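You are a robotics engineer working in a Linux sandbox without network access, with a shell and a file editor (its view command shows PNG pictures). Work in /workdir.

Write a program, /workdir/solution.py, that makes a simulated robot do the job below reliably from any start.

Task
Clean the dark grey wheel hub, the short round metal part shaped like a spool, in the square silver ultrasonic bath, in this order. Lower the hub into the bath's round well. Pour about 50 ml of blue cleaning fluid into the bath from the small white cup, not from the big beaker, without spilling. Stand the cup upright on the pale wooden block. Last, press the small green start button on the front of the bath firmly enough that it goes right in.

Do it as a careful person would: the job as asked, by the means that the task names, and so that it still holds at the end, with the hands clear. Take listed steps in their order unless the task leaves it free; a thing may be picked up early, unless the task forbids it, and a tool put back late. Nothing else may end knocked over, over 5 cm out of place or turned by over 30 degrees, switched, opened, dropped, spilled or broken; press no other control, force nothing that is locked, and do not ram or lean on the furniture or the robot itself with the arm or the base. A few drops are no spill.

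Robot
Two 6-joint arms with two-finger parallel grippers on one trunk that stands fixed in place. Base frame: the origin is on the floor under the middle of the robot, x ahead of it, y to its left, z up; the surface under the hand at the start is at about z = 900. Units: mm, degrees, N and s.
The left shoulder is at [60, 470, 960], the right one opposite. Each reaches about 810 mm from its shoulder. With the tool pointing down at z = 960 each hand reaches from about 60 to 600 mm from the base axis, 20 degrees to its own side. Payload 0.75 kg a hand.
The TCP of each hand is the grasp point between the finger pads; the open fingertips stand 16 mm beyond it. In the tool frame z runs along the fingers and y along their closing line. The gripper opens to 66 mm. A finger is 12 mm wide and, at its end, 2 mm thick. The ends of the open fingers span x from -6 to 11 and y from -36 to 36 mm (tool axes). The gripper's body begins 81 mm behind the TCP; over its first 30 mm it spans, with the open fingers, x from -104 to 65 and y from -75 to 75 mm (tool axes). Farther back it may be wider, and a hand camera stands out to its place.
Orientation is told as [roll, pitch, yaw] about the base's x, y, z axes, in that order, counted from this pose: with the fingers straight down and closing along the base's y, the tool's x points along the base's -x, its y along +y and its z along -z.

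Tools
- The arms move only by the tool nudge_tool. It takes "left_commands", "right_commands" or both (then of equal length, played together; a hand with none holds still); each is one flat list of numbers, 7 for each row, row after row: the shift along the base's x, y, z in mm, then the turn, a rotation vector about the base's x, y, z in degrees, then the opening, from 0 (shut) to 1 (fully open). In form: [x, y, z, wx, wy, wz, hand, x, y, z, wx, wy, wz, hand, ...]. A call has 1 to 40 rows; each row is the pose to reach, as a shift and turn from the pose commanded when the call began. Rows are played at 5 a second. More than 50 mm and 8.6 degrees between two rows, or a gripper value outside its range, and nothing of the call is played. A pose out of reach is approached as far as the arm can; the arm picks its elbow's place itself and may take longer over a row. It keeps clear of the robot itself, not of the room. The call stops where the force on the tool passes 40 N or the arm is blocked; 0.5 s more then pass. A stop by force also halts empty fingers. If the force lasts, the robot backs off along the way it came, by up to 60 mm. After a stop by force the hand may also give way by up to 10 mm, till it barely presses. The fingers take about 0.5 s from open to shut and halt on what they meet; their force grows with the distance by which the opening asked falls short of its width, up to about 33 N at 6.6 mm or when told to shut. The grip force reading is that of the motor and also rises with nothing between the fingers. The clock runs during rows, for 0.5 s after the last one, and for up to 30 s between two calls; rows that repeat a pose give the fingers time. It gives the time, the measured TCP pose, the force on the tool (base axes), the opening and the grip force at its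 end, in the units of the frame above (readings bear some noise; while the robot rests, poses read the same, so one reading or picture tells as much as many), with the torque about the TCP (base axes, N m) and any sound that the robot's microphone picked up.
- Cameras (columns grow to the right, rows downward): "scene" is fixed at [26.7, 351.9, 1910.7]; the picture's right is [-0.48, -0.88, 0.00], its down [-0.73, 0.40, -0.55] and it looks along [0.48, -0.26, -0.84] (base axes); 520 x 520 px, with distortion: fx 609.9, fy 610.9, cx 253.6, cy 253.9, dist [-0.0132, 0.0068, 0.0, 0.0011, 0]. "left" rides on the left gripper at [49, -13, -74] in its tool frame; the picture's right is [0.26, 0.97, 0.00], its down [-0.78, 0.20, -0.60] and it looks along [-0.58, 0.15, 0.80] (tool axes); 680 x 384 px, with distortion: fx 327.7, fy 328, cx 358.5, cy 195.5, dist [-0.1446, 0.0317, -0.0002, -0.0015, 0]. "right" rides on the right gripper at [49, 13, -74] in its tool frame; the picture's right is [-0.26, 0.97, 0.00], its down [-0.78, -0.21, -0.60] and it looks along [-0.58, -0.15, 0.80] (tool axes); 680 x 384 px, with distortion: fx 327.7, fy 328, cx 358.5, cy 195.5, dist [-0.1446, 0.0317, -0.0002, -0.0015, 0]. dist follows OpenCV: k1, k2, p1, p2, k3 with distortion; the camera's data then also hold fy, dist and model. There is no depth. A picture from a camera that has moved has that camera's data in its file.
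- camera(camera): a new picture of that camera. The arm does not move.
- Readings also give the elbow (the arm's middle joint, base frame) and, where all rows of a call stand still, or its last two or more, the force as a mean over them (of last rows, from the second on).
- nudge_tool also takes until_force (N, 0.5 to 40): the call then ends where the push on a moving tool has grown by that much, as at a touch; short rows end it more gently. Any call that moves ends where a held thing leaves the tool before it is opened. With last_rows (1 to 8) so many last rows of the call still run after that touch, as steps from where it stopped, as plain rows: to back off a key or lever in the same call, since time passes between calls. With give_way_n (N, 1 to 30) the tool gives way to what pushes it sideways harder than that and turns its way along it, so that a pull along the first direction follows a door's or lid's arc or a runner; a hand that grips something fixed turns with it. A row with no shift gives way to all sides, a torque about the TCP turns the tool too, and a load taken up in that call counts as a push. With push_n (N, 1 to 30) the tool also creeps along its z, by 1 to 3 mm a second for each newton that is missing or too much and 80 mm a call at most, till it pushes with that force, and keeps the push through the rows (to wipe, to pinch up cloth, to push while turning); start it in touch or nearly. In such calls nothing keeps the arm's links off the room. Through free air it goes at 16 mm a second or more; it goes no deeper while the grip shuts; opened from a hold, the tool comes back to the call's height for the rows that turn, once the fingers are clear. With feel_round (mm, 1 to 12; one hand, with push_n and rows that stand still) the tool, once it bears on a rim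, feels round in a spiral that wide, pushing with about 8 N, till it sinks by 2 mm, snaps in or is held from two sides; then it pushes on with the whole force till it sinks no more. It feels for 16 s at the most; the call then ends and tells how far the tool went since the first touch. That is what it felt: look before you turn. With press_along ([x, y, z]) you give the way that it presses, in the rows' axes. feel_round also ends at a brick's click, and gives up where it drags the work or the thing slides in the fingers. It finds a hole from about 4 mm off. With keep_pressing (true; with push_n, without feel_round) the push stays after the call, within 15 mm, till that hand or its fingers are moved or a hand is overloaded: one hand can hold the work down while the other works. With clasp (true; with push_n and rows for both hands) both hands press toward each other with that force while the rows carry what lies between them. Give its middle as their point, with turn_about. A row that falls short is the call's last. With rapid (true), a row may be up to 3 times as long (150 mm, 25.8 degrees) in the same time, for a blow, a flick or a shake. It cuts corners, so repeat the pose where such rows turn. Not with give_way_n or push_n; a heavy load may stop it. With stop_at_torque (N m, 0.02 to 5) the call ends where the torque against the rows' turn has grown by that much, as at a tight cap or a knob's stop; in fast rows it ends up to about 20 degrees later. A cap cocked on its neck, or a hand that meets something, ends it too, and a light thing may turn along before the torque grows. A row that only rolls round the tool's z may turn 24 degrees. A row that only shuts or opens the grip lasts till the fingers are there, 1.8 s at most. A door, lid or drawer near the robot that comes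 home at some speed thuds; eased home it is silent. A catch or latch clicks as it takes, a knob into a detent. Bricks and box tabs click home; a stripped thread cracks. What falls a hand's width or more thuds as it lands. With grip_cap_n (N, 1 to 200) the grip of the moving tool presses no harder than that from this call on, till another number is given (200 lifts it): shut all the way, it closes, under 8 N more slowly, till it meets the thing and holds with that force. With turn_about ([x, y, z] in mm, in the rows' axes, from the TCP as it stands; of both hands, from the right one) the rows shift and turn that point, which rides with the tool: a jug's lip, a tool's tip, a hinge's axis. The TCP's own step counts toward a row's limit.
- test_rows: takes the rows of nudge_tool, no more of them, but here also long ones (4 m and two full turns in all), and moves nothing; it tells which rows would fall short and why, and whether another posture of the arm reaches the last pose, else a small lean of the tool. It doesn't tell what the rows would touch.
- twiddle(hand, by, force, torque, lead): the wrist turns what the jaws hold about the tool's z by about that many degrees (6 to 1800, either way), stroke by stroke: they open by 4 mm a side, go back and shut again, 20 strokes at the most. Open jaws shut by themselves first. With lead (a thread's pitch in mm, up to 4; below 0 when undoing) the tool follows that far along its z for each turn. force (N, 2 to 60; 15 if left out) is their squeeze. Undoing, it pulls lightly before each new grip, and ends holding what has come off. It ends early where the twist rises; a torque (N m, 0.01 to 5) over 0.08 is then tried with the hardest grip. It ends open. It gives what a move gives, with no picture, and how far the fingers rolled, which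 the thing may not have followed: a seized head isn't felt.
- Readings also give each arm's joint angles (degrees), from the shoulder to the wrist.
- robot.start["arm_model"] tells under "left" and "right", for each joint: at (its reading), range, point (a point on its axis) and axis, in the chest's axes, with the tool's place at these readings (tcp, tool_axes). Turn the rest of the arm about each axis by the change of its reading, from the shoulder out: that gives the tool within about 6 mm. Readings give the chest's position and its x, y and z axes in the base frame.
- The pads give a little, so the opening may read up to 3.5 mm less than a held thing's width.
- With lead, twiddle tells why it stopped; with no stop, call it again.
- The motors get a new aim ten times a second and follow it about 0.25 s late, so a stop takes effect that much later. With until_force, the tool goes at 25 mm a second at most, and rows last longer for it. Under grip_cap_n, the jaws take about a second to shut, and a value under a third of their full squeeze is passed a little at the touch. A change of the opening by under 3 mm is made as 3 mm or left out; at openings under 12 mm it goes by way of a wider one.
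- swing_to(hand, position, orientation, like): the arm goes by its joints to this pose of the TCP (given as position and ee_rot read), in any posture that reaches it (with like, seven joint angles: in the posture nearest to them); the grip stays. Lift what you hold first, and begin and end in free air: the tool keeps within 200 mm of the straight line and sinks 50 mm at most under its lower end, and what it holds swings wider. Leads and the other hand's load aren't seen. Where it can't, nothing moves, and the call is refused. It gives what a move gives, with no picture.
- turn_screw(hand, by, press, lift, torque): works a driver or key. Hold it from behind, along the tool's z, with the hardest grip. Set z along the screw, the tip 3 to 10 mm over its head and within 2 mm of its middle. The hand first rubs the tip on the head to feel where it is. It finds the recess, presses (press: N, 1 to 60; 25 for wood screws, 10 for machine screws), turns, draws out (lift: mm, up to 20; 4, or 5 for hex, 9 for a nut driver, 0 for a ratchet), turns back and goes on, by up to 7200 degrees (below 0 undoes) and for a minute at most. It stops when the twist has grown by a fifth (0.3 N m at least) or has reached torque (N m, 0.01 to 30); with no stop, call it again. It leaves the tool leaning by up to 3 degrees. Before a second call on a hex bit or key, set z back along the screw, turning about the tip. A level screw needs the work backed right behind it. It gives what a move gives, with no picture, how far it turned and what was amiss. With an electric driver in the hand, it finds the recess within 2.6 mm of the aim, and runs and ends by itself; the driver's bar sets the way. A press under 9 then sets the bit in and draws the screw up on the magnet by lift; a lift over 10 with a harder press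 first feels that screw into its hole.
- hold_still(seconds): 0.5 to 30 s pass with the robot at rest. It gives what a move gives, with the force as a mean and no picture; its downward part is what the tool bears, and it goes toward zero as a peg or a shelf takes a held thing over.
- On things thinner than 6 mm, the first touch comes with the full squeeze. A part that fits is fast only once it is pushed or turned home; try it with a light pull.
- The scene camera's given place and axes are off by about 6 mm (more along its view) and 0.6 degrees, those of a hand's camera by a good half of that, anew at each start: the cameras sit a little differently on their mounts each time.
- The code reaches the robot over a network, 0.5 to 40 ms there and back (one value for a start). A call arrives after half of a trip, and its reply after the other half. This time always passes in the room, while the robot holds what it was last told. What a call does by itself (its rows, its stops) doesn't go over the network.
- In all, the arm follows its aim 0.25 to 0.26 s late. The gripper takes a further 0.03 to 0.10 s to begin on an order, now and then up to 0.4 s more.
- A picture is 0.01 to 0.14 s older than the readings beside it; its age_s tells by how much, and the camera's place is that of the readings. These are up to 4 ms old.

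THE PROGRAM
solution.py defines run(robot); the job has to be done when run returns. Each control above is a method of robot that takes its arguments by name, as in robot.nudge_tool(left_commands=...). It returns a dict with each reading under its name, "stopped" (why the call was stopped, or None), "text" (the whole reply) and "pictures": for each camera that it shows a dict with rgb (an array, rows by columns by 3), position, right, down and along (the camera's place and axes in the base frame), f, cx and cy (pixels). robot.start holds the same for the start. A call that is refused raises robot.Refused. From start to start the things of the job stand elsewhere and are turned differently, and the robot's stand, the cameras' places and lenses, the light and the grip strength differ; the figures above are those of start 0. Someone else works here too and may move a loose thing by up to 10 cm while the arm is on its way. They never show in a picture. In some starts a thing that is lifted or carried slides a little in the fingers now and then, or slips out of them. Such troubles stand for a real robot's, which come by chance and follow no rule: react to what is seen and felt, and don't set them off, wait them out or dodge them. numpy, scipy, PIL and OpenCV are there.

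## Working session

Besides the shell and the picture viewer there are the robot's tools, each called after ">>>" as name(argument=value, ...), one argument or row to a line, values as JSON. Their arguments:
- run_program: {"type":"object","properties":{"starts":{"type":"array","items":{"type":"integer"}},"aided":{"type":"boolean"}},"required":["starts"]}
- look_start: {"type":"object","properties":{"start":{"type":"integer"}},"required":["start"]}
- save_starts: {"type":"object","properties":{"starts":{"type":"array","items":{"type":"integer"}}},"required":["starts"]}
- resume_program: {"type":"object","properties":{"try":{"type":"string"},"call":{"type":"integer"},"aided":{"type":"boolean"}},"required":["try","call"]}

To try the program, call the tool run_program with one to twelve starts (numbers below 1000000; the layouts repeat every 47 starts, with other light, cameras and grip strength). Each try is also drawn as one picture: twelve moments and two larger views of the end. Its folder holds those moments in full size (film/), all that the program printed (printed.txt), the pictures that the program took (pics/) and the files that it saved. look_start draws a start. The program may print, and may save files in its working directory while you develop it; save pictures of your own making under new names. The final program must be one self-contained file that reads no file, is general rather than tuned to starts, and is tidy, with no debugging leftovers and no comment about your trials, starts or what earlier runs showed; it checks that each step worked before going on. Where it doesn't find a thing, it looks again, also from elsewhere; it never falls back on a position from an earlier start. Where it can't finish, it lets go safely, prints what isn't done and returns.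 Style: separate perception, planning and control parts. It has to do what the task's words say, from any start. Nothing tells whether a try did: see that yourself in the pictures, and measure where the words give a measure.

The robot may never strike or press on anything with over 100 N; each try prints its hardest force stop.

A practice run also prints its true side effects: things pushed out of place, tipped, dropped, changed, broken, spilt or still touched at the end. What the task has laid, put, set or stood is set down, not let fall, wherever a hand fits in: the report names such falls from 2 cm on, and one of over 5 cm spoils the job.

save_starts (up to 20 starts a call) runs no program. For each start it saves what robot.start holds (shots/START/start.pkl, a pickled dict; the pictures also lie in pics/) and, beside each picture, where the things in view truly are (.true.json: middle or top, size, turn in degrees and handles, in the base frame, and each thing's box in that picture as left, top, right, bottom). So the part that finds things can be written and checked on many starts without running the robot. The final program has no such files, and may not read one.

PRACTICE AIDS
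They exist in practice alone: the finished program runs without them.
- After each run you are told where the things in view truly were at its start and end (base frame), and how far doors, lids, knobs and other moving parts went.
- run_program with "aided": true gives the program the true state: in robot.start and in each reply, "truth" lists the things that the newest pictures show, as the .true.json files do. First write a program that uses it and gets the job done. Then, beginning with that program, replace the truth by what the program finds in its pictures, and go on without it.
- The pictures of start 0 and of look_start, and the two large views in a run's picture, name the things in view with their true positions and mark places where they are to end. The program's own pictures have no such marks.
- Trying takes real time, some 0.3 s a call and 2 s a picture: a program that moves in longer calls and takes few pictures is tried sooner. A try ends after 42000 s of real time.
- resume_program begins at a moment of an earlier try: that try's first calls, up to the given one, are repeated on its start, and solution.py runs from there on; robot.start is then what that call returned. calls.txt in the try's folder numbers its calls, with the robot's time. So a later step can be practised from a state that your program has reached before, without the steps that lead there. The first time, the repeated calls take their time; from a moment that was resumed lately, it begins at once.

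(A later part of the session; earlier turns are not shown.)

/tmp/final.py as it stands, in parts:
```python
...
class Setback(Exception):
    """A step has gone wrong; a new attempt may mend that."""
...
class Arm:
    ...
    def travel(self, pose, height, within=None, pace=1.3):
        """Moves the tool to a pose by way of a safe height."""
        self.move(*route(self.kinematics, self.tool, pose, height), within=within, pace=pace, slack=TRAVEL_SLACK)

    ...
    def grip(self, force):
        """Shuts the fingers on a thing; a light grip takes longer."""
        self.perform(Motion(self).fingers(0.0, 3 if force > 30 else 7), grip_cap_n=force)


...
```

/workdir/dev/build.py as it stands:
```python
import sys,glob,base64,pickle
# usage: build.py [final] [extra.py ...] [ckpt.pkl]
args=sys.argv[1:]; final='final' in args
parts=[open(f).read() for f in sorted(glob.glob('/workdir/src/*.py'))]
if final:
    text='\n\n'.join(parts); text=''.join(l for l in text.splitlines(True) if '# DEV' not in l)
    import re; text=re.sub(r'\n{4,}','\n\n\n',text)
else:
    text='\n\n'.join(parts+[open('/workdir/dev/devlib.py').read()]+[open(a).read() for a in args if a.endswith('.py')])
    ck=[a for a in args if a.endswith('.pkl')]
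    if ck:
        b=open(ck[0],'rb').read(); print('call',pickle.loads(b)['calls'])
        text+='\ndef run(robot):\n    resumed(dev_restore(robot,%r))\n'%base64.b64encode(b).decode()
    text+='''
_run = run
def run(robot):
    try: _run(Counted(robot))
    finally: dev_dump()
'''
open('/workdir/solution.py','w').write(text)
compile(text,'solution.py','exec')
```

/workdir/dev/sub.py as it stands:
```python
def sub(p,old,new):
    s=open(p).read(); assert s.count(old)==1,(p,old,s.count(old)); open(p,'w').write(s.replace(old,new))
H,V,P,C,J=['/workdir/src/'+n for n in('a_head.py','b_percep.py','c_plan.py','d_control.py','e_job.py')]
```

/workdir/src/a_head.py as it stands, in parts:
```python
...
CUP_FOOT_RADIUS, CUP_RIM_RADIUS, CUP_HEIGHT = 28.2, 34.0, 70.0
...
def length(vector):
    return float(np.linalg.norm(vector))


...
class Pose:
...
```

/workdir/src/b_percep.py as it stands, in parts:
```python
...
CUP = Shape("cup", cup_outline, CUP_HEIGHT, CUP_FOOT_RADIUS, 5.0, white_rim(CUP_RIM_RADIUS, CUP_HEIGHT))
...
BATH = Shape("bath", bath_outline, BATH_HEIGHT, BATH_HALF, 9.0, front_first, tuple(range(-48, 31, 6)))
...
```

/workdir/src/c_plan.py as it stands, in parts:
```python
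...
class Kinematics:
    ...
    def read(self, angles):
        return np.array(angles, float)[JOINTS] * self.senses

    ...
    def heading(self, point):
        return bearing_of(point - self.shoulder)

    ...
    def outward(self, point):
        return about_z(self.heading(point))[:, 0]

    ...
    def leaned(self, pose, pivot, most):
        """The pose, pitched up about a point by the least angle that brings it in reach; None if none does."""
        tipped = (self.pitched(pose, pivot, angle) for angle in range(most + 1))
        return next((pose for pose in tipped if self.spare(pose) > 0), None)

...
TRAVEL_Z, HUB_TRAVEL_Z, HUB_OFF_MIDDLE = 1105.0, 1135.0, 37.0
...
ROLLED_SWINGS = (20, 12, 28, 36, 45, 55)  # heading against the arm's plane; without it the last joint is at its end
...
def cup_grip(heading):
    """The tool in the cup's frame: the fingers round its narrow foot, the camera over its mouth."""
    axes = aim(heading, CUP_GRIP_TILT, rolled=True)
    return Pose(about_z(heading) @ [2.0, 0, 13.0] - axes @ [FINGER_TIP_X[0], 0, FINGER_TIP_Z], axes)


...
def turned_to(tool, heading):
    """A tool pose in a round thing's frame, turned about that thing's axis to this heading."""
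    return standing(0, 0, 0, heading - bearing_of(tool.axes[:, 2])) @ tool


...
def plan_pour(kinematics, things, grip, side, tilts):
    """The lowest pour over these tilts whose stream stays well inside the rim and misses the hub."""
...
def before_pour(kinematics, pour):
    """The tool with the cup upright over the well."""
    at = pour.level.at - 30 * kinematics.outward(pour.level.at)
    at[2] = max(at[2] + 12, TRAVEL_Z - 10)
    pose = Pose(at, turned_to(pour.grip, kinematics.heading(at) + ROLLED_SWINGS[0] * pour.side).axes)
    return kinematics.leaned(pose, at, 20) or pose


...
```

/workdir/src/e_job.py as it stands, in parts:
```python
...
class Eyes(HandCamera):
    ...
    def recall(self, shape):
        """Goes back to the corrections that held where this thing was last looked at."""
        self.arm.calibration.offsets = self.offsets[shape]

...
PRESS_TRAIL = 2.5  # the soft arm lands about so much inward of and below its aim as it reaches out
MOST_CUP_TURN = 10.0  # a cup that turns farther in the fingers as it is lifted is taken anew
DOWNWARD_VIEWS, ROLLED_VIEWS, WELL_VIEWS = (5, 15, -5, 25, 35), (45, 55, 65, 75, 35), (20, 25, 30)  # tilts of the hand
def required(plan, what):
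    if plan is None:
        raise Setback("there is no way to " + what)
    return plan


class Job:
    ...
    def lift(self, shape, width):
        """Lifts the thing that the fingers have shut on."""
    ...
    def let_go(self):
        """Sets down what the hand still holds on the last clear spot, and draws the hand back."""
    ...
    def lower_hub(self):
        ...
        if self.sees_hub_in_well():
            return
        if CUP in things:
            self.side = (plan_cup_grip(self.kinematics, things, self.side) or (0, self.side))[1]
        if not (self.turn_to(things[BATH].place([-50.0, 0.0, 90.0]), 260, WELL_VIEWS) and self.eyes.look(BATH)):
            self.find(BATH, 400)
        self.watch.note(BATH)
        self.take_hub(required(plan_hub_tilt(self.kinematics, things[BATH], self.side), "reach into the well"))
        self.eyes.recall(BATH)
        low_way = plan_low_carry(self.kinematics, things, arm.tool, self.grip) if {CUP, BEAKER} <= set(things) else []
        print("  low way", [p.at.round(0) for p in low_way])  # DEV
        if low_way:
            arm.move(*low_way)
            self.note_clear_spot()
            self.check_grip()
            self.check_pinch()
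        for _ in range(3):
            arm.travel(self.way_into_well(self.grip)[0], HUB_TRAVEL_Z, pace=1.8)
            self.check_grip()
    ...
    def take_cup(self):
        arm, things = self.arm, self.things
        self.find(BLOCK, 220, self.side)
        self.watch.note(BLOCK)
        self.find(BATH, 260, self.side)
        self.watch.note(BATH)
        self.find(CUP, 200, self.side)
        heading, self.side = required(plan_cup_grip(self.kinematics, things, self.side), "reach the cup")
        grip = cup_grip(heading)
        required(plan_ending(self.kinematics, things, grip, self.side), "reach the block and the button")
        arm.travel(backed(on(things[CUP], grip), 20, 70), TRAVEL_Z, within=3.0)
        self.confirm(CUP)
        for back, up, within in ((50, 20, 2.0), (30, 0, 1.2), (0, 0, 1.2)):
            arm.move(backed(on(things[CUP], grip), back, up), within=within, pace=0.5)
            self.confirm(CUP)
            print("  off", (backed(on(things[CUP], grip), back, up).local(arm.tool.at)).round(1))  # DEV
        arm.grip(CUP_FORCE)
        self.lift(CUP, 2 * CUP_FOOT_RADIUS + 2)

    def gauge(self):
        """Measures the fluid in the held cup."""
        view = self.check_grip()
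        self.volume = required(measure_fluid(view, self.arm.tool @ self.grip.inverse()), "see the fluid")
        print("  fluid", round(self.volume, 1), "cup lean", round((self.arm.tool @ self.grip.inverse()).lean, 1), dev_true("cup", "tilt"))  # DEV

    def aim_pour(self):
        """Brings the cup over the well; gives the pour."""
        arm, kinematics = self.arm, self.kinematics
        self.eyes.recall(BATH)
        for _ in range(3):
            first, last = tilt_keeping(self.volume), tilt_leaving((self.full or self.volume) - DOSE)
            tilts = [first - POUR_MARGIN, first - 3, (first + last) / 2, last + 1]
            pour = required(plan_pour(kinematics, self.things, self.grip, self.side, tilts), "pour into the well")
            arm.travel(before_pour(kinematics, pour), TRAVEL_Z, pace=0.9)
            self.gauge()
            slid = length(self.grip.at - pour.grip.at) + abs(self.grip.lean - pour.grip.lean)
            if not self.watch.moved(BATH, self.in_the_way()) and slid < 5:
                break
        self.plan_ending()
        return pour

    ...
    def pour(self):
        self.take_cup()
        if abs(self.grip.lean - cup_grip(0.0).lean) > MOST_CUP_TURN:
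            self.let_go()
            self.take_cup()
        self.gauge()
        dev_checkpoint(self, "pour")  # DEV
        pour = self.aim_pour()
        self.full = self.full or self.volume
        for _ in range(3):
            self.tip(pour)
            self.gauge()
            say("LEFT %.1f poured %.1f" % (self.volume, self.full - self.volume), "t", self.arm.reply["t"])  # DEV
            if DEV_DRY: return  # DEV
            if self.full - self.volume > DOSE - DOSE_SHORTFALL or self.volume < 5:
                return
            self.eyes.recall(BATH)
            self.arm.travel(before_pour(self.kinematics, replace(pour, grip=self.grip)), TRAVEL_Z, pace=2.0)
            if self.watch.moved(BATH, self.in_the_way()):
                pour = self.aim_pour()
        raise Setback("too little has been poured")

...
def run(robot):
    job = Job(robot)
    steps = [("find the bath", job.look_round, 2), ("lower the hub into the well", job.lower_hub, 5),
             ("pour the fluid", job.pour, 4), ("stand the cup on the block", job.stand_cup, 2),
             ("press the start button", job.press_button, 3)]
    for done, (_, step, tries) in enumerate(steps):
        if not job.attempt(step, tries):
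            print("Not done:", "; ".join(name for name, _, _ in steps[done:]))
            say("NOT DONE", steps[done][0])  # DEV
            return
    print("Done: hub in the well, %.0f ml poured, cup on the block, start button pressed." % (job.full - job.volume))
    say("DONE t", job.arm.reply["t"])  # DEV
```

```bash
cd /workdir && cat dev/devlib.py | head -120; cat dev/cupgrips.py
```

```text
import pickle
np.set_printoptions(linewidth=220, suppress=True)
DEVLOG = []
NAMES={'lying hub':'wheel hub with a proud bearing','hub':'wheel hub with a proud bearing','cup':'degreaser cup','beaker':'beaker of cleaning fluid','block':'pine offcut','bath':'ultrasonic bath'}
def dev_move(arm, part):
    r = arm.reply
    DEVLOG.append(dict(kind='move', side=arm.side, cmd=np.array(part), q=arm.q, sag=arm.sag.copy(), friction=arm.friction.copy(), offsets=arm.calibration.offsets.copy(), opening=arm.opening,
                       reply={k: v for k, v in r.items() if k not in ('pictures', 'text', 'truth', 'arm_model')}))
    odd = {k: v for k, v in r.items() if 'reach' in k or 'sound' in k or (k == 'stopped' and v)}
    if odd: print('  !!', r['t'], odd)
def dev_err(arm, goal, n):
    t = arm.tool
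    DEVLOG.append(dict(kind='err', n=n, dp=t.at - goal.at, dr=turn_vector(t.axes @ goal.axes.T), at=goal.at))
    if DEV_VERBOSE: print('   mv%d' % n, goal.at.round(0), 'err', (t.at - goal.at).round(1), turn_vector(t.axes @ goal.axes.T).round(1), 'lead', (arm.command - arm.q).round(1), 'F', arm.reply.get(arm.side + '_mean force'), 'w', arm.width)
def dev_pic(arm, camera, reply, view, tag):
    pic = dict(reply['pictures'][camera]); pic['rgb'] = cv2.imencode('.png', np.asarray(pic['rgb'], np.uint8))[1]
    DEVLOG.append(dict(kind='pic', camera=camera, pic=pic, q=arm.q, offsets=arm.calibration.offsets.copy(), width=arm.width, t=arm.reply['t'], tag=tag,
                       pose=(view.pose.at, view.pose.axes), tool=(arm.tool.at, arm.tool.axes), truth=reply.get('truth'), fits=[]))
def dev_fit(shape, sighting, note=''):
    pics = [e for e in DEVLOG if e['kind'] == 'pic']; e = pics[-1]
    e['fits'].append((shape.name, sighting.pose.at, sighting.pose.axes, sighting.support, sighting.in_view, note))
    T = {t['name']: t for t in e['truth'] or []}; t = T.get(NAMES[shape.name]); err = ''
    if t: err = 'true %s err %s' % (t['centre'], (sighting.pose.at - [*t['centre'][:2], t['foot_top_z'][0]]).round(0))
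    print(' p%d %s %s %s at %s lean %.1f sup %.2f view %.2f %s' % (len(pics) - 1, e['camera'], shape.name, note, sighting.pose.at.round(1), sighting.pose.lean, sighting.support, sighting.in_view, err))
def dev_dump():
    pickle.dump(DEVLOG, open('log.pkl', 'wb'))
DEV_VERBOSE = False
class Counted:
    def __init__(s, robot): s._r = robot; s.calls = 0
    def __getattr__(s, name):
        a = getattr(s._r, name)
        if name in ('start', 'Refused'): return a
        def call(*x, **k):
            s.calls += 1
            return a(*x, **k)
        return call
def dev_plain(v):
    if isinstance(v, Pose): return ('__pose', v.at, v.axes)
    return v
def dev_checkpoint(job, name):
    def arm(a): return dict(vars={k: v for k, v in vars(a).items() if k not in ('robot', 'kinematics', 'calibration', 'reply')}, kin=vars(a.kinematics), cal={k: v for k, v in vars(a.calibration).items() if k != 'kinematics'}, reply={k: v for k, v in a.reply.items() if k not in ('pictures', 'truth')})
    def plain(d): return {k: dev_plain(v) for k, v in d.items() if isinstance(v, (Pose, int, float, bool, str, np.ndarray, np.generic, type(None)))}
    state = dict(arm=arm(job.arm), other=arm(job.other), eyes=plain(vars(job.eyes)), job=plain(vars(job)), things={s.name: dev_plain(p) for s, p in job.things.items()}, calls=job.arm.robot.calls)
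    pickle.dump(state, open('ckpt_%s.pkl' % name, 'wb')); print('CHECKPOINT', name, 'call', job.arm.robot.calls, 't', job.arm.reply['t'])
def dev_restore(robot, blob):
    import base64
    st = pickle.loads(base64.b64decode(blob))
    def un(v): return Pose(v[1], v[2]) if isinstance(v, tuple) and v and v[0] == '__pose' else v
    def make(cls, d):
        o = cls.__new__(cls); vars(o).update({k: un(v) for k, v in d.items()}); return o
    def arm(d):
        k = make(Kinematics, d['kin']); return make(Arm, dict(d['vars'], robot=robot, kinematics=k, calibration=make(Calibration, dict(d['cal'], kinematics=k)), reply=d['reply']))
    a = arm(st['arm']); shapes = {s.name: s for s in (HUB, CUP, BEAKER, BLOCK, BATH)}; things = {shapes[n]: un(p) for n, p in st['things'].items()}
    eyes = make(Eyes, dict(st['eyes'], robot=robot, arm=a, things=things)); robot.calls = st['calls']
    return make(Job, dict(st['job'], arm=a, other=arm(st['other']), kinematics=a.kinematics, eyes=eyes, things=things))
import builtins
DEV_OUT = open('out.txt', 'w')
def say(*a):
    builtins.print(*a); builtins.print(*a, file=DEV_OUT, flush=True)
def print(*a):
    builtins.print(*a, file=DEV_OUT, flush=True)
DEV_DRY = False
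def dev_last(start, last): return start + 3 if DEV_DRY else last
def dev_pose(view): [e for e in DEVLOG if e['kind'] == 'pic'][-1]['pose'] = (view.pose.at, view.pose.axes)
def dev_checkpoint(job, name): print('CHECKPOINT', name, 'call', job.robot.calls, 't', job.arm.reply['t'])
def dev_true(name, key):
    e = [e for e in DEVLOG if e['kind'] == 'pic'][-1]
    return 'true', {t['name']: t for t in e['truth'] or []}.get(NAMES[name], {}).get(key)
import glob,re,os,sys
for d in sorted(glob.glob('/workdir/runs/0*')):
    f=d+'/out.txt'
    if not os.path.exists(f) or int(os.path.basename(d)[:3])<int(sys.argv[1]): continue
    G=[]
    for l in open(f):
        m=re.match(r'\s+grip \[(.*?)\] tilt ([\d.]+) width ([\d.]+) t ([\d.]+)',l)
        if m and float(m.group(3))>50:
            x,y,z=map(float,m.group(1).split()); G.append((x,z,float(m.group(2)),float(m.group(3)),float(m.group(4))))
    if G and (max(g[2] for g in G)-min(g[2] for g in G)>float(sys.argv[2]) or max(g[1] for g in G)-min(g[1] for g in G)>3 or abs(G[0][2]-45)>6):
        out=[];last=None
        for g in G:
            if last is None or abs(g[2]-last[2])>1 or abs(g[1]-last[1])>1: out.append('t%.0f x%.0f z%.0f a%.0f w%.1f'%(g[4],*g[:4])); last=g
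        print(os.path.basename(d),' | '.join(out))
```

```bash
cd /workdir && grep -v offsets runs/045_start3032/out.txt | sed -n 40,90p; python3 dev/cupgrips.py 30 5
```

```text
  fluid 78.68499082472225
 p25 left cup  at [470.8 120.  900.5] lean 0.2 sup 0.97 view 0.82 true [468.0, 121.0, 935.0] err [ 3. -1.  1.]
  fluid 78.58987847700776
  off [-0.1  0.3 -0.1]
 p26 left cup  at [470.5 119.6 900.9] lean 0.2 sup 0.96 view 0.73 true [468.0, 121.0, 935.0] err [ 3. -1.  1.]
  fluid 78.58987847700776
  off [-0.4  0.2  0.5]
 p27 left cup  at [469.5 119.6 899.5] lean 0.2 sup 1.00 view 0.67 true [468.0, 121.0, 935.0] err [ 2. -1. -0.]
  fluid 78.58987847700776
  off [ 1.   0.3 -1.1]
width 58.1 14.1
 p28 left cup held at [472.1 118.5 922. ] lean 0.9 sup 0.97 view 0.68 true [470.0, 120.0, 958.0] err [ 2. -1. -0.]
     grip [-7.6  2.9 27.3] tilt 44.5 width 58.1 t 98.2 pinch 0.0
 p29 left cup held at [472.1 118.5 922. ] lean 1.0 sup 0.98 view 0.68 true [470.0, 120.0, 958.0] err [ 2. -1.  0.]
     grip [-7.6  2.9 27.3] tilt 44.5 width 58.1 t 98.2 pinch 0.0
  fluid 79.0 cup lean 1.0 ('true', 1)
CHECKPOINT pour call 68 t 98.2
 p30 left cup held at [ 676.4  159.1 1060.1] lean 22.0 sup 0.75 view 0.96 true [663.0, 163.0, 1092.0] err [13. -4. 19.]
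     grip [-4.3  1.4 40.4] tilt 25.5 width 59.6 t 107.8 pinch 10.0
  fluid 79.7 cup lean 22.0 ('true', 25)
 p31 right bath check at [678.3 177.2 899.2] lean 0.2 sup 0.75 view 0.45 true [674.0, 178.0, 970.0] err [ 4. -1. -1.]
 p32 left cup held at [ 632.2  201.  1030.4] lean 18.1 sup 0.66 view 1.00 true [621.0, 207.0, 1063.0] err [11. -6. 15.]
     grip [-4.3  1.7 42.6] tilt 8.5 width 59.6 t 112.5 pinch 10.0
  fluid 110.9 cup lean 18.1 ('true', 19)
 p33 right bath check at [677.6 176.1 899.6] lean 0.2 sup 0.76 view 0.45 true [674.0, 178.0, 970.0] err [ 4. -2. -0.]
 p34 left cup held at [ 554.6  246.  1012.2] lean 17.8 sup 0.26 view 1.00 true [561.0, 243.0, 1065.0] err [-6.  3.  1.]
Setback: the cup has slid in the fingers
SETBACK 117.0 the cup has slid in the fingers
 p35 left cup held at [469.5 117.2 921.4] lean 3.6 sup 0.25 view 1.00 true [456.0, 129.0, 979.0] err [ 14. -12.  -4.]
 p36 left cup held at [470.5 117.4 927.2] lean 0.4 sup 0.23 view 1.00 true [457.0, 126.0, 985.0] err [13. -9. -3.]
  lower 10.0 [-0.4 -0.4 -5.9] 131.1
  lower 18.0 [ -0.2  -0.6 -15.6] 132.2
  lower 26.0 [  0.7  -1.1 -18.9] 133.1
 p37 left block  at [ 260.6 -116.2  898.5] lean 0.2 sup 1.00 view 0.91 true [260.0, -116.0, 917.0] err [ 1. -0. -1.]
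 p38 right block note at [ 263.2 -102.5  922.4] lean 3.2 sup 0.91 view 1.00 true [260.0, -116.0, 917.0] err [ 3. 14. 22.]
 p39 left bath  at [677.4 172.6 898. ] lean 0.4 sup 0.89 view 0.76 true [674.0, 177.0, 970.0] err [ 3. -4. -2.]
 p40 right bath note at [678.6 196.6 942.3] lean 2.7 sup 0.76 view 0.43 true [674.0, 177.0, 970.0] err [ 5. 20. 42.]
 p41 left cup  at [450.6 133.5 915. ] lean 8.9 sup 0.40 view 1.00 true [449.0, 131.0, 931.0] err [ 2.  3. 32.]
 p42 scene cup  at [394.4 325.8 900. ] lean 0.0 sup 0.49 view 1.00 true [449.0, 131.0, 931.0] err [-55. 195.  17.]
 p43 left cup sweep at [280.8 529.1 894. ] lean 0.7 sup 0.43 view 0.93 true [449.0, 131.0, 931.0] err [-168.  398.   11.]
 p44 left cup sweep at [617.2  80.7 882.9] lean 3.0 sup 0.39 view 1.00 true [449.0, 131.0, 931.0] err [168. -50.  -0.]
 p45 left cup sweep at [440.5 126.6 895. ] lean 0.5 sup 0.42 view 1.00 true [449.0, 131.0, 931.0] err [-9. -4. 12.]
Setback: the cup is nowhere to be seen
SETBACK 166.5 the cup is nowhere to be seen
 p46 left block  at [ 261.2 -115.9  899.4] lean 0.1 sup 0.97 view 0.89 true [260.0, -116.0, 917.0] err [ 1.  0. -1.]
 p47 right block note at [ 263.3 -102.3  922.3] lean 3.2 sup 0.91 view 1.00 true [260.0, -116.0, 917.0] err [ 3. 14. 22.]
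 p48 left bath  at [677.9 173.2 899.5] lean 0.3 sup 0.86 view 0.74 true [674.0, 177.0, 970.0] err [ 4. -4. -1.]
 p49 right bath note at [678.7 196.9 942.4] lean 2.8 sup 0.75 view 0.43 true [674.0, 177.0, 970.0] err [ 5. 20. 42.]
 p50 scene cup  at [394.2 326.1 900. ] lean 0.0 sup 0.44 view 1.00 true [449.0, 131.0, 931.0] err [-55. 195.  17.]
 p51 left cup sweep at [281.1 528.2 896.4] lean 0.7 sup 0.46 view 0.92 true [449.0, 131.0, 931.0] err [-168.  397.   13.]
 p52 left cup sweep at [646.3  64.7 913.9] lean 2.4 sup 0.39 view 1.00 true [449.0, 131.0, 931.0] err [197. -66.  31.]
030_start110 t81 x-7 z26 a44 w58.3 | t104 x-8 z19 a41 w56.3
030_start147 t90 x-7 z25 a44 w58.3 | t102 x-7 z24 a43 w57.6 | t129 x-7 z20 a40 w56.5
030_start37 t93 x-8 z25 a45 w57.7 | t100 x-8 z23 a40 w57.3 | t108 x-9 z21 a37 w56.8 | t118 x-9 z15 a41 w55.6
031_start50 t116 x-6 z27 a44 w58.5 | t137 x-5 z27 a47 w57.7 | t144 x-7 z26 a40 w57.7
035_start93 t126 x-5 z41 a28 w60.1 | t164 x-8 z26 a45 w58.3 | t171 x1 z46 a8 w60.1 | t224 x-6 z43 a45 w61.2 | t235 x-7 z44 a43 w61.2
036_start940 t122 x-5 z25 a44 w57.5 | t134 x-5 z23 a43 w57.3 | t148 x-6 z16 a39 w55.9
036_start943 t106 x-8 z26 a44 w58.6 | t118 x-8 z26 a43 w58.1 | t132 x-8 z17 a31 w55.9
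036_start950 t129 x-7 z25 a45 w57.9 | t147 x-8 z20 a40 w56.4
038_start952 t138 x-8 z26 a44 w58.5 | t156 x-8 z22 a40 w56.6
038_start955 t94 x-3 z26 a44 w58.1 | t107 x-3 z24 a38 w57.1 | t114 x-3 z23 a35 w56.8 | t122 x-3 z19 a31 w56.1
038_start970 t114 x-3 z40 a24 w59.6 | t158 x-4 z25 a44 w58.2 | t184 x-4 z16 a39 w55.6
043_start1024 t138 x-8 z27 a44 w58.1 | t156 x-9 z21 a39 w56.6
043_start1028 t192 x-7 z27 a45 w58.0 | t204 x-8 z26 a41 w57.5 | t213 x-8 z16 a30 w55.5
043_start1033 t96 x-8 z27 a45 w58.0 | t103 x-8 z25 a43 w57.6 | t114 x-8 z24 a40 w57.2
043_start1036 t111 x-9 z23 a44 w57.8 | t133 x-9 z18 a44 w56.2
043_start1040 t104 x-6 z26 a45 w58.3 | t114 x-6 z26 a43 w57.7 | t131 x-7 z22 a40 w56.8
043_start1047 t117 x-7 z25 a45 w59.1 | t129 x-7 z37 a46 w60.5 | t150 x-8 z31 a38 w58.1
045_start3032 t98 x-8 z27 a44 w58.1 | t108 x-4 z40 a26 w59.6 | t112 x-4 z43 a8 w59.6
```

```bash
cd /workdir && cat > /tmp/e.py <<'EOF'
exec(open('/workdir/dev/sub.py').read())
sub(P,'''    """The tool with the cup upright over the well."""
    at = pour.level.at - 30 * kinematics.outward(pour.level.at)
    at[2] = max(at[2] + 12, TRAVEL_Z - 10)
    pose = Pose(at, turned_to(pour.grip, kinematics.heading(at) + ROLLED_SWINGS[0] * pour.side).axes)
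    return kinematics.leaned(pose, at, 20) or pose
''','''    """The tool with the cup upright over the well, as near to the pour as the arm reaches."""
    over = np.r_[pour.level.at[:2], max(pour.level.at[2] + 12, TRAVEL_Z - 10)]
    axes = turned_to(pour.grip, kinematics.heading(over) + ROLLED_SWINGS[0] * pour.side).axes
    places = (over - back * kinematics.outward(over) for back in range(30, 300, 10))
    return next(filter(None, (kinematics.leaned(Pose(at, axes), at, 20) for at in places)))
''')
sub(J,'''MOST_CUP_TURN = 10.0  # a cup that turns farther in the fingers as it is lifted is taken anew''',
'''MOST_CUP_SWING = 10.0  # a cup that has swung farther in the fingers hangs loose and is taken anew''')
sub(J,'''        self.lift(CUP, 2 * CUP_FOOT_RADIUS + 2)

''','''        self.lift(CUP, 2 * CUP_FOOT_RADIUS + 2)

    def check_swing(self):
        if self.grip.lean - cup_grip(0.0).lean > MOST_CUP_SWING:
            raise Setback("the cup sits badly in the fingers")

''')
sub(J,'''            self.gauge()
            slid = length(''','''            self.gauge()
            self.check_swing()
            slid = length(''')
sub(J,'''        if abs(self.grip.lean - cup_grip(0.0).lean) > MOST_CUP_TURN:
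            self.let_go()
            self.take_cup()
        self.gauge()
''','''        self.check_swing()
        self.gauge()
''')
sub(J,'''("pour the fluid", job.pour, 4)''','''("pour the fluid", job.pour, 5)''')
EOF
python3 /tmp/e.py && grep -n "MOST_CUP" src/*.py; grep -h "grip \[\|SETBACK\|POUR\|LEFT" runs/035_start93/out.txt runs/038_start955/out.txt runs/043_start1028/out.txt | cut -c1-100
```

```text
src/e_job.py:155:MOST_CUP_SWING = 10.0  # a cup that has swung farther in the fingers hangs loose and is taken anew
src/e_job.py:459:        if self.grip.lean - cup_grip(0.0).lean > MOST_CUP_SWING:
SETBACK 37.2 the hub is no longer where it was
     grip [-2.4 -3.7 63.7] tilt 35.5 width 29.2 t 81.3 pinch 7.804878048780488
     grip [-2.5 -3.8 63.7] tilt 35.3 width 29.2 t 83.6 pinch 7.560975609756097
     grip [-3.  -4.7 68.1] tilt 38.0 width 29.2 t 87.9 pinch 2.926829268292683
     grip [-3.1 -4.9 68. ] tilt 39.2 width 29.2 t 92.0 pinch 2.926829268292683
     grip [-5.3  0.7 41.3] tilt 28.1 width 60.1 t 126.1 pinch 10.0
     grip [-7.9 -0.5 26.4] tilt 44.8 width 58.3 t 163.5 pinch 0.0
     grip [-7.9 -0.5 26.4] tilt 44.8 width 58.3 t 163.5 pinch 0.0
     grip [ 0.6  0.1 45.7] tilt 7.7 width 60.1 t 171.1 pinch 10.0
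SETBACK 171.1 there is no way to pour into the well
     grip [-6.5 -0.1 43.3] tilt 45.2 width 61.2 t 224.0 pinch 10.0
     grip [-6.5 -0.1 43.4] tilt 45.2 width 61.2 t 224.0 pinch 10.0
     grip [-6.5 -0.2 43.3] tilt 45.3 width 61.2 t 231.3 pinch 10.0
     grip [-6.7 -0.1 44.1] tilt 42.7 width 61.2 t 235.1 pinch 10.0
POUR t 235.1 V 85.5 last 66.3
     grip [-6.6 -0.1 43.9] tilt 43.1 width 61.2 t 240.1 pinch 10.0
LEFT 84.1 poured 1.4 t 240.1
     grip [-4.3  2.9 63.5] tilt 41.0 width 29.0 t 45.8 pinch 8.048780487804878
     grip [-4.3  3.  63.5] tilt 41.0 width 29.0 t 50.8 pinch 8.048780487804878
     grip [-4.6  3.1 63.4] tilt 41.0 width 29.0 t 54.0 pinch 7.804878048780488
     grip [-4.9  3.4 66. ] tilt 42.6 width 29.0 t 58.6 pinch 5.121951219512195
     grip [-3.1  7.5 25.6] tilt 44.3 width 58.1 t 94.5 pinch 0.0
     grip [-3.1  7.4 25.6] tilt 44.3 width 58.1 t 94.5 pinch 0.0
     grip [-3.2  7.7 23.9] tilt 37.6 width 57.1 t 106.9 pinch 0.0
     grip [-3.2  7.7 23.9] tilt 37.6 width 57.1 t 109.5 pinch 0.0
     grip [-3.   7.2 22.7] tilt 34.7 width 56.8 t 114.2 pinch 0.0
POUR t 114.2 V 86.9 last 65.8
     grip [-3.4  7.3 18.9] tilt 30.9 width 56.1 t 122.1 pinch 0.0
LEFT 39.9 poured 47.1 t 122.1
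SETBACK 29.9 the hub is no longer where it was
     grip [ 0.3  2.8 63.6] tilt 36.0 width 29.2 t 72.9 pinch 9.02439024390244
SETBACK 78.1 stopped in row 15 (left hand): the held thing left the tool; the commanded pose is now 
     grip [-3.4  0.8 63.7] tilt 35.4 width 29.2 t 148.2 pinch 8.292682926829269
     grip [-3.4  0.8 63.7] tilt 35.3 width 29.2 t 149.6 pinch 8.292682926829269
     grip [-3.6  0.9 63.5] tilt 35.4 width 29.2 t 154.5 pinch 8.536585365853659
     grip [-3.8  0.9 63.5] tilt 35.5 width 29.2 t 158.9 pinch 8.292682926829269
     grip [-7.3  2.6 26.8] tilt 44.6 width 58.0 t 192.3 pinch 0.0
     grip [-7.3  2.6 26.8] tilt 44.6 width 58.0 t 192.3 pinch 0.0
     grip [-7.3  2.7 26.8] tilt 44.6 width 58.0 t 198.4 pinch 0.0
     grip [-7.8  2.2 25.6] tilt 41.2 width 57.5 t 204.3 pinch 0.0
POUR t 204.3 V 96.7 last 62.6
     grip [-7.6  2.3 15.8] tilt 29.9 width 55.5 t 213.0 pinch 0.0
LEFT 44.6 poured 52.1 t 213.0
```

```bash
cd /workdir && cat > /tmp/e.py <<'EOF'
exec(open('/workdir/dev/sub.py').read())
sub(P,'''    """The tool with the cup upright over the well, as near to the pour as the arm reaches."""''',
'''    """The tool with the cup upright over the well, as near to the pour as the arm reaches; None if it does not."""''')
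sub(P,'''    places = (over - back * kinematics.outward(over) for back in range(30, 300, 10))
    return next(filter(None, (kinematics.leaned(Pose(at, axes), at, 20) for at in places)))
''','''    places = (over - back * kinematics.outward(over) for back in range(30, 120, 10))
    return next(filter(None, (kinematics.leaned(Pose(at, axes), at, 20) for at in places)), None)
''')
sub(J,'''    def aim_pour(self):
        """Brings the cup over the well; gives the pour."""
        arm, kinematics = self.arm, self.kinematics
        self.eyes.recall(BATH)
        for _ in range(3):
''','''    def go_before(self, pour, pace):
        self.eyes.recall(BATH)
        self.arm.travel(required(before_pour(self.kinematics, pour), "hold the cup over the well"), TRAVEL_Z, pace=pace)

    def aim_pour(self):
        """Brings the cup over the well; gives the pour."""
        for _ in range(3):
''')
sub(J,'''            pour = required(plan_pour(kinematics, self.things, self.grip, self.side, tilts), "pour into the well")
            arm.travel(before_pour(kinematics, pour), TRAVEL_Z, pace=0.9)
''','''            pour = required(plan_pour(self.kinematics, self.things, self.grip, self.side, tilts), "pour into the well")
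            self.go_before(pour, pace=0.9)
''')
sub(J,'''            self.eyes.recall(BATH)
            self.arm.travel(before_pour(self.kinematics, replace(pour, grip=self.grip)), TRAVEL_Z, pace=2.0)
''','''            self.go_before(replace(pour, grip=self.grip), pace=2.0)
''')
EOF
python3 /tmp/e.py && python3 dev/build.py && diff -u old/src_final2/e_job.py src/e_job.py; diff -u old/src_final2/c_plan.py src/c_plan.py
```

```text
--- old/src_final2/e_job.py	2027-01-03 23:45:31.926724808 +0000
+++ src/e_job.py	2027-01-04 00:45:01.794570214 +0000
@@ -152,7 +152,7 @@
 FIRM_PINCH, LEAST_PINCH = 7.8, 6.0  # mm of the bearing between the fingers
 PRESS_DEPTH, PRESS_STEP = 7.0, 7.0  # the button clicks early; one step more takes it right in
 PRESS_TRAIL = 2.5  # the soft arm lands about so much inward of and below its aim as it reaches out
-MOST_CUP_TURN = 10.0  # a cup that turns farther in the fingers as it is lifted is taken anew
+MOST_CUP_SWING = 10.0  # a cup that has swung farther in the fingers hangs loose and is taken anew
 DOWNWARD_VIEWS, ROLLED_VIEWS, WELL_VIEWS = (5, 15, -5, 25, 35), (45, 55, 65, 75, 35), (20, 25, 30)  # tilts of the hand
 
 
@@ -455,22 +455,29 @@
         arm.grip(CUP_FORCE)
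         self.lift(CUP, 2 * CUP_FOOT_RADIUS + 2)
 
+    def check_swing(self):
+        if self.grip.lean - cup_grip(0.0).lean > MOST_CUP_SWING:
+            raise Setback("the cup sits badly in the fingers")
+
     def gauge(self):
         """Measures the fluid in the held cup."""
         view = self.check_grip()
         self.volume = required(measure_fluid(view, self.arm.tool @ self.grip.inverse()), "see the fluid")
         print("  fluid", round(self.volume, 1), "cup lean", round((self.arm.tool @ self.grip.inverse()).lean, 1), dev_true("cup", "tilt"))  # DEV
 
+    def go_before(self, pour, pace):
+        self.eyes.recall(BATH)
+        self.arm.travel(required(before_pour(self.kinematics, pour), "hold the cup over the well"), TRAVEL_Z, pace=pace)
+
     def aim_pour(self):
         """Brings the cup over the well; gives the pour."""
-        arm, kinematics = self.arm, self.kinematics
-        self.eyes.recall(BATH)
         for _ in range(3):
             first, last = tilt_keeping(self.volume), tilt_leaving((self.full or self.volume) - DOSE)
             tilts = [first - POUR_MARGIN, first - 3, (first + last) / 2, last + 1]
-            pour = required(plan_pour(kinematics, self.things, self.grip, self.side, tilts), "pour into the well")
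-            arm.travel(before_pour(kinematics, pour), TRAVEL_Z, pace=0.9)
+            pour = required(plan_pour(self.kinematics, self.things, self.grip, self.side, tilts), "pour into the well")
+            self.go_before(pour, pace=0.9)
             self.gauge()
+            self.check_swing()
             slid = length(self.grip.at - pour.grip.at) + abs(self.grip.lean - pour.grip.lean)
             if not self.watch.moved(BATH, self.in_the_way()) and slid < 5:
                 break
@@ -505,9 +512,7 @@
 
     def pour(self):
         self.take_cup()
-        if abs(self.grip.lean - cup_grip(0.0).lean) > MOST_CUP_TURN:
-            self.let_go()
-            self.take_cup()
+        self.check_swing()
         self.gauge()
         dev_checkpoint(self, "pour")  # DEV
         pour = self.aim_pour()
@@ -519,8 +524,7 @@
             if DEV_DRY: return  # DEV
             if self.full - self.volume > DOSE - DOSE_SHORTFALL or self.volume < 5:
                 return
-            self.eyes.recall(BATH)
-            self.arm.travel(before_pour(self.kinematics, replace(pour, grip=self.grip)), TRAVEL_Z, pace=2.0)
+            self.go_before(replace(pour, grip=self.grip), pace=2.0)
             if self.watch.moved(BATH, self.in_the_way()):
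                 pour = self.aim_pour()
         raise Setback("too little has been poured")
@@ -602,7 +606,7 @@
 def run(robot):
     job = Job(robot)
     steps = [("find the bath", job.look_round, 2), ("lower the hub into the well", job.lower_hub, 5),
-             ("pour the fluid", job.pour, 4), ("stand the cup on the block", job.stand_cup, 2),
+             ("pour the fluid", job.pour, 5), ("stand the cup on the block", job.stand_cup, 2),
              ("press the start button", job.press_button, 3)]
     for done, (_, step, tries) in enumerate(steps):
         if not job.attempt(step, tries):
--- old/src_final2/c_plan.py	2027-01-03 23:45:31.926662538 +0000
+++ src/c_plan.py	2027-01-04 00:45:01.793616504 +0000
@@ -510,11 +510,11 @@
 
 
 def before_pour(kinematics, pour):
-    """The tool with the cup upright over the well."""
-    at = pour.level.at - 30 * kinematics.outward(pour.level.at)
-    at[2] = max(at[2] + 12, TRAVEL_Z - 10)
-    pose = Pose(at, turned_to(pour.grip, kinematics.heading(at) + ROLLED_SWINGS[0] * pour.side).axes)
-    return kinematics.leaned(pose, at, 20) or pose
+    """The tool with the cup upright over the well, as near to the pour as the arm reaches; None if it does not."""
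+    over = np.r_[pour.level.at[:2], max(pour.level.at[2] + 12, TRAVEL_Z - 10)]
+    axes = turned_to(pour.grip, kinematics.heading(over) + ROLLED_SWINGS[0] * pour.side).axes
+    places = (over - back * kinematics.outward(over) for back in range(30, 120, 10))
+    return next(filter(None, (kinematics.leaned(Pose(at, axes), at, 20) for at in places)), None)
 
 
 def after_pour(kinematics, pour, bend):
```

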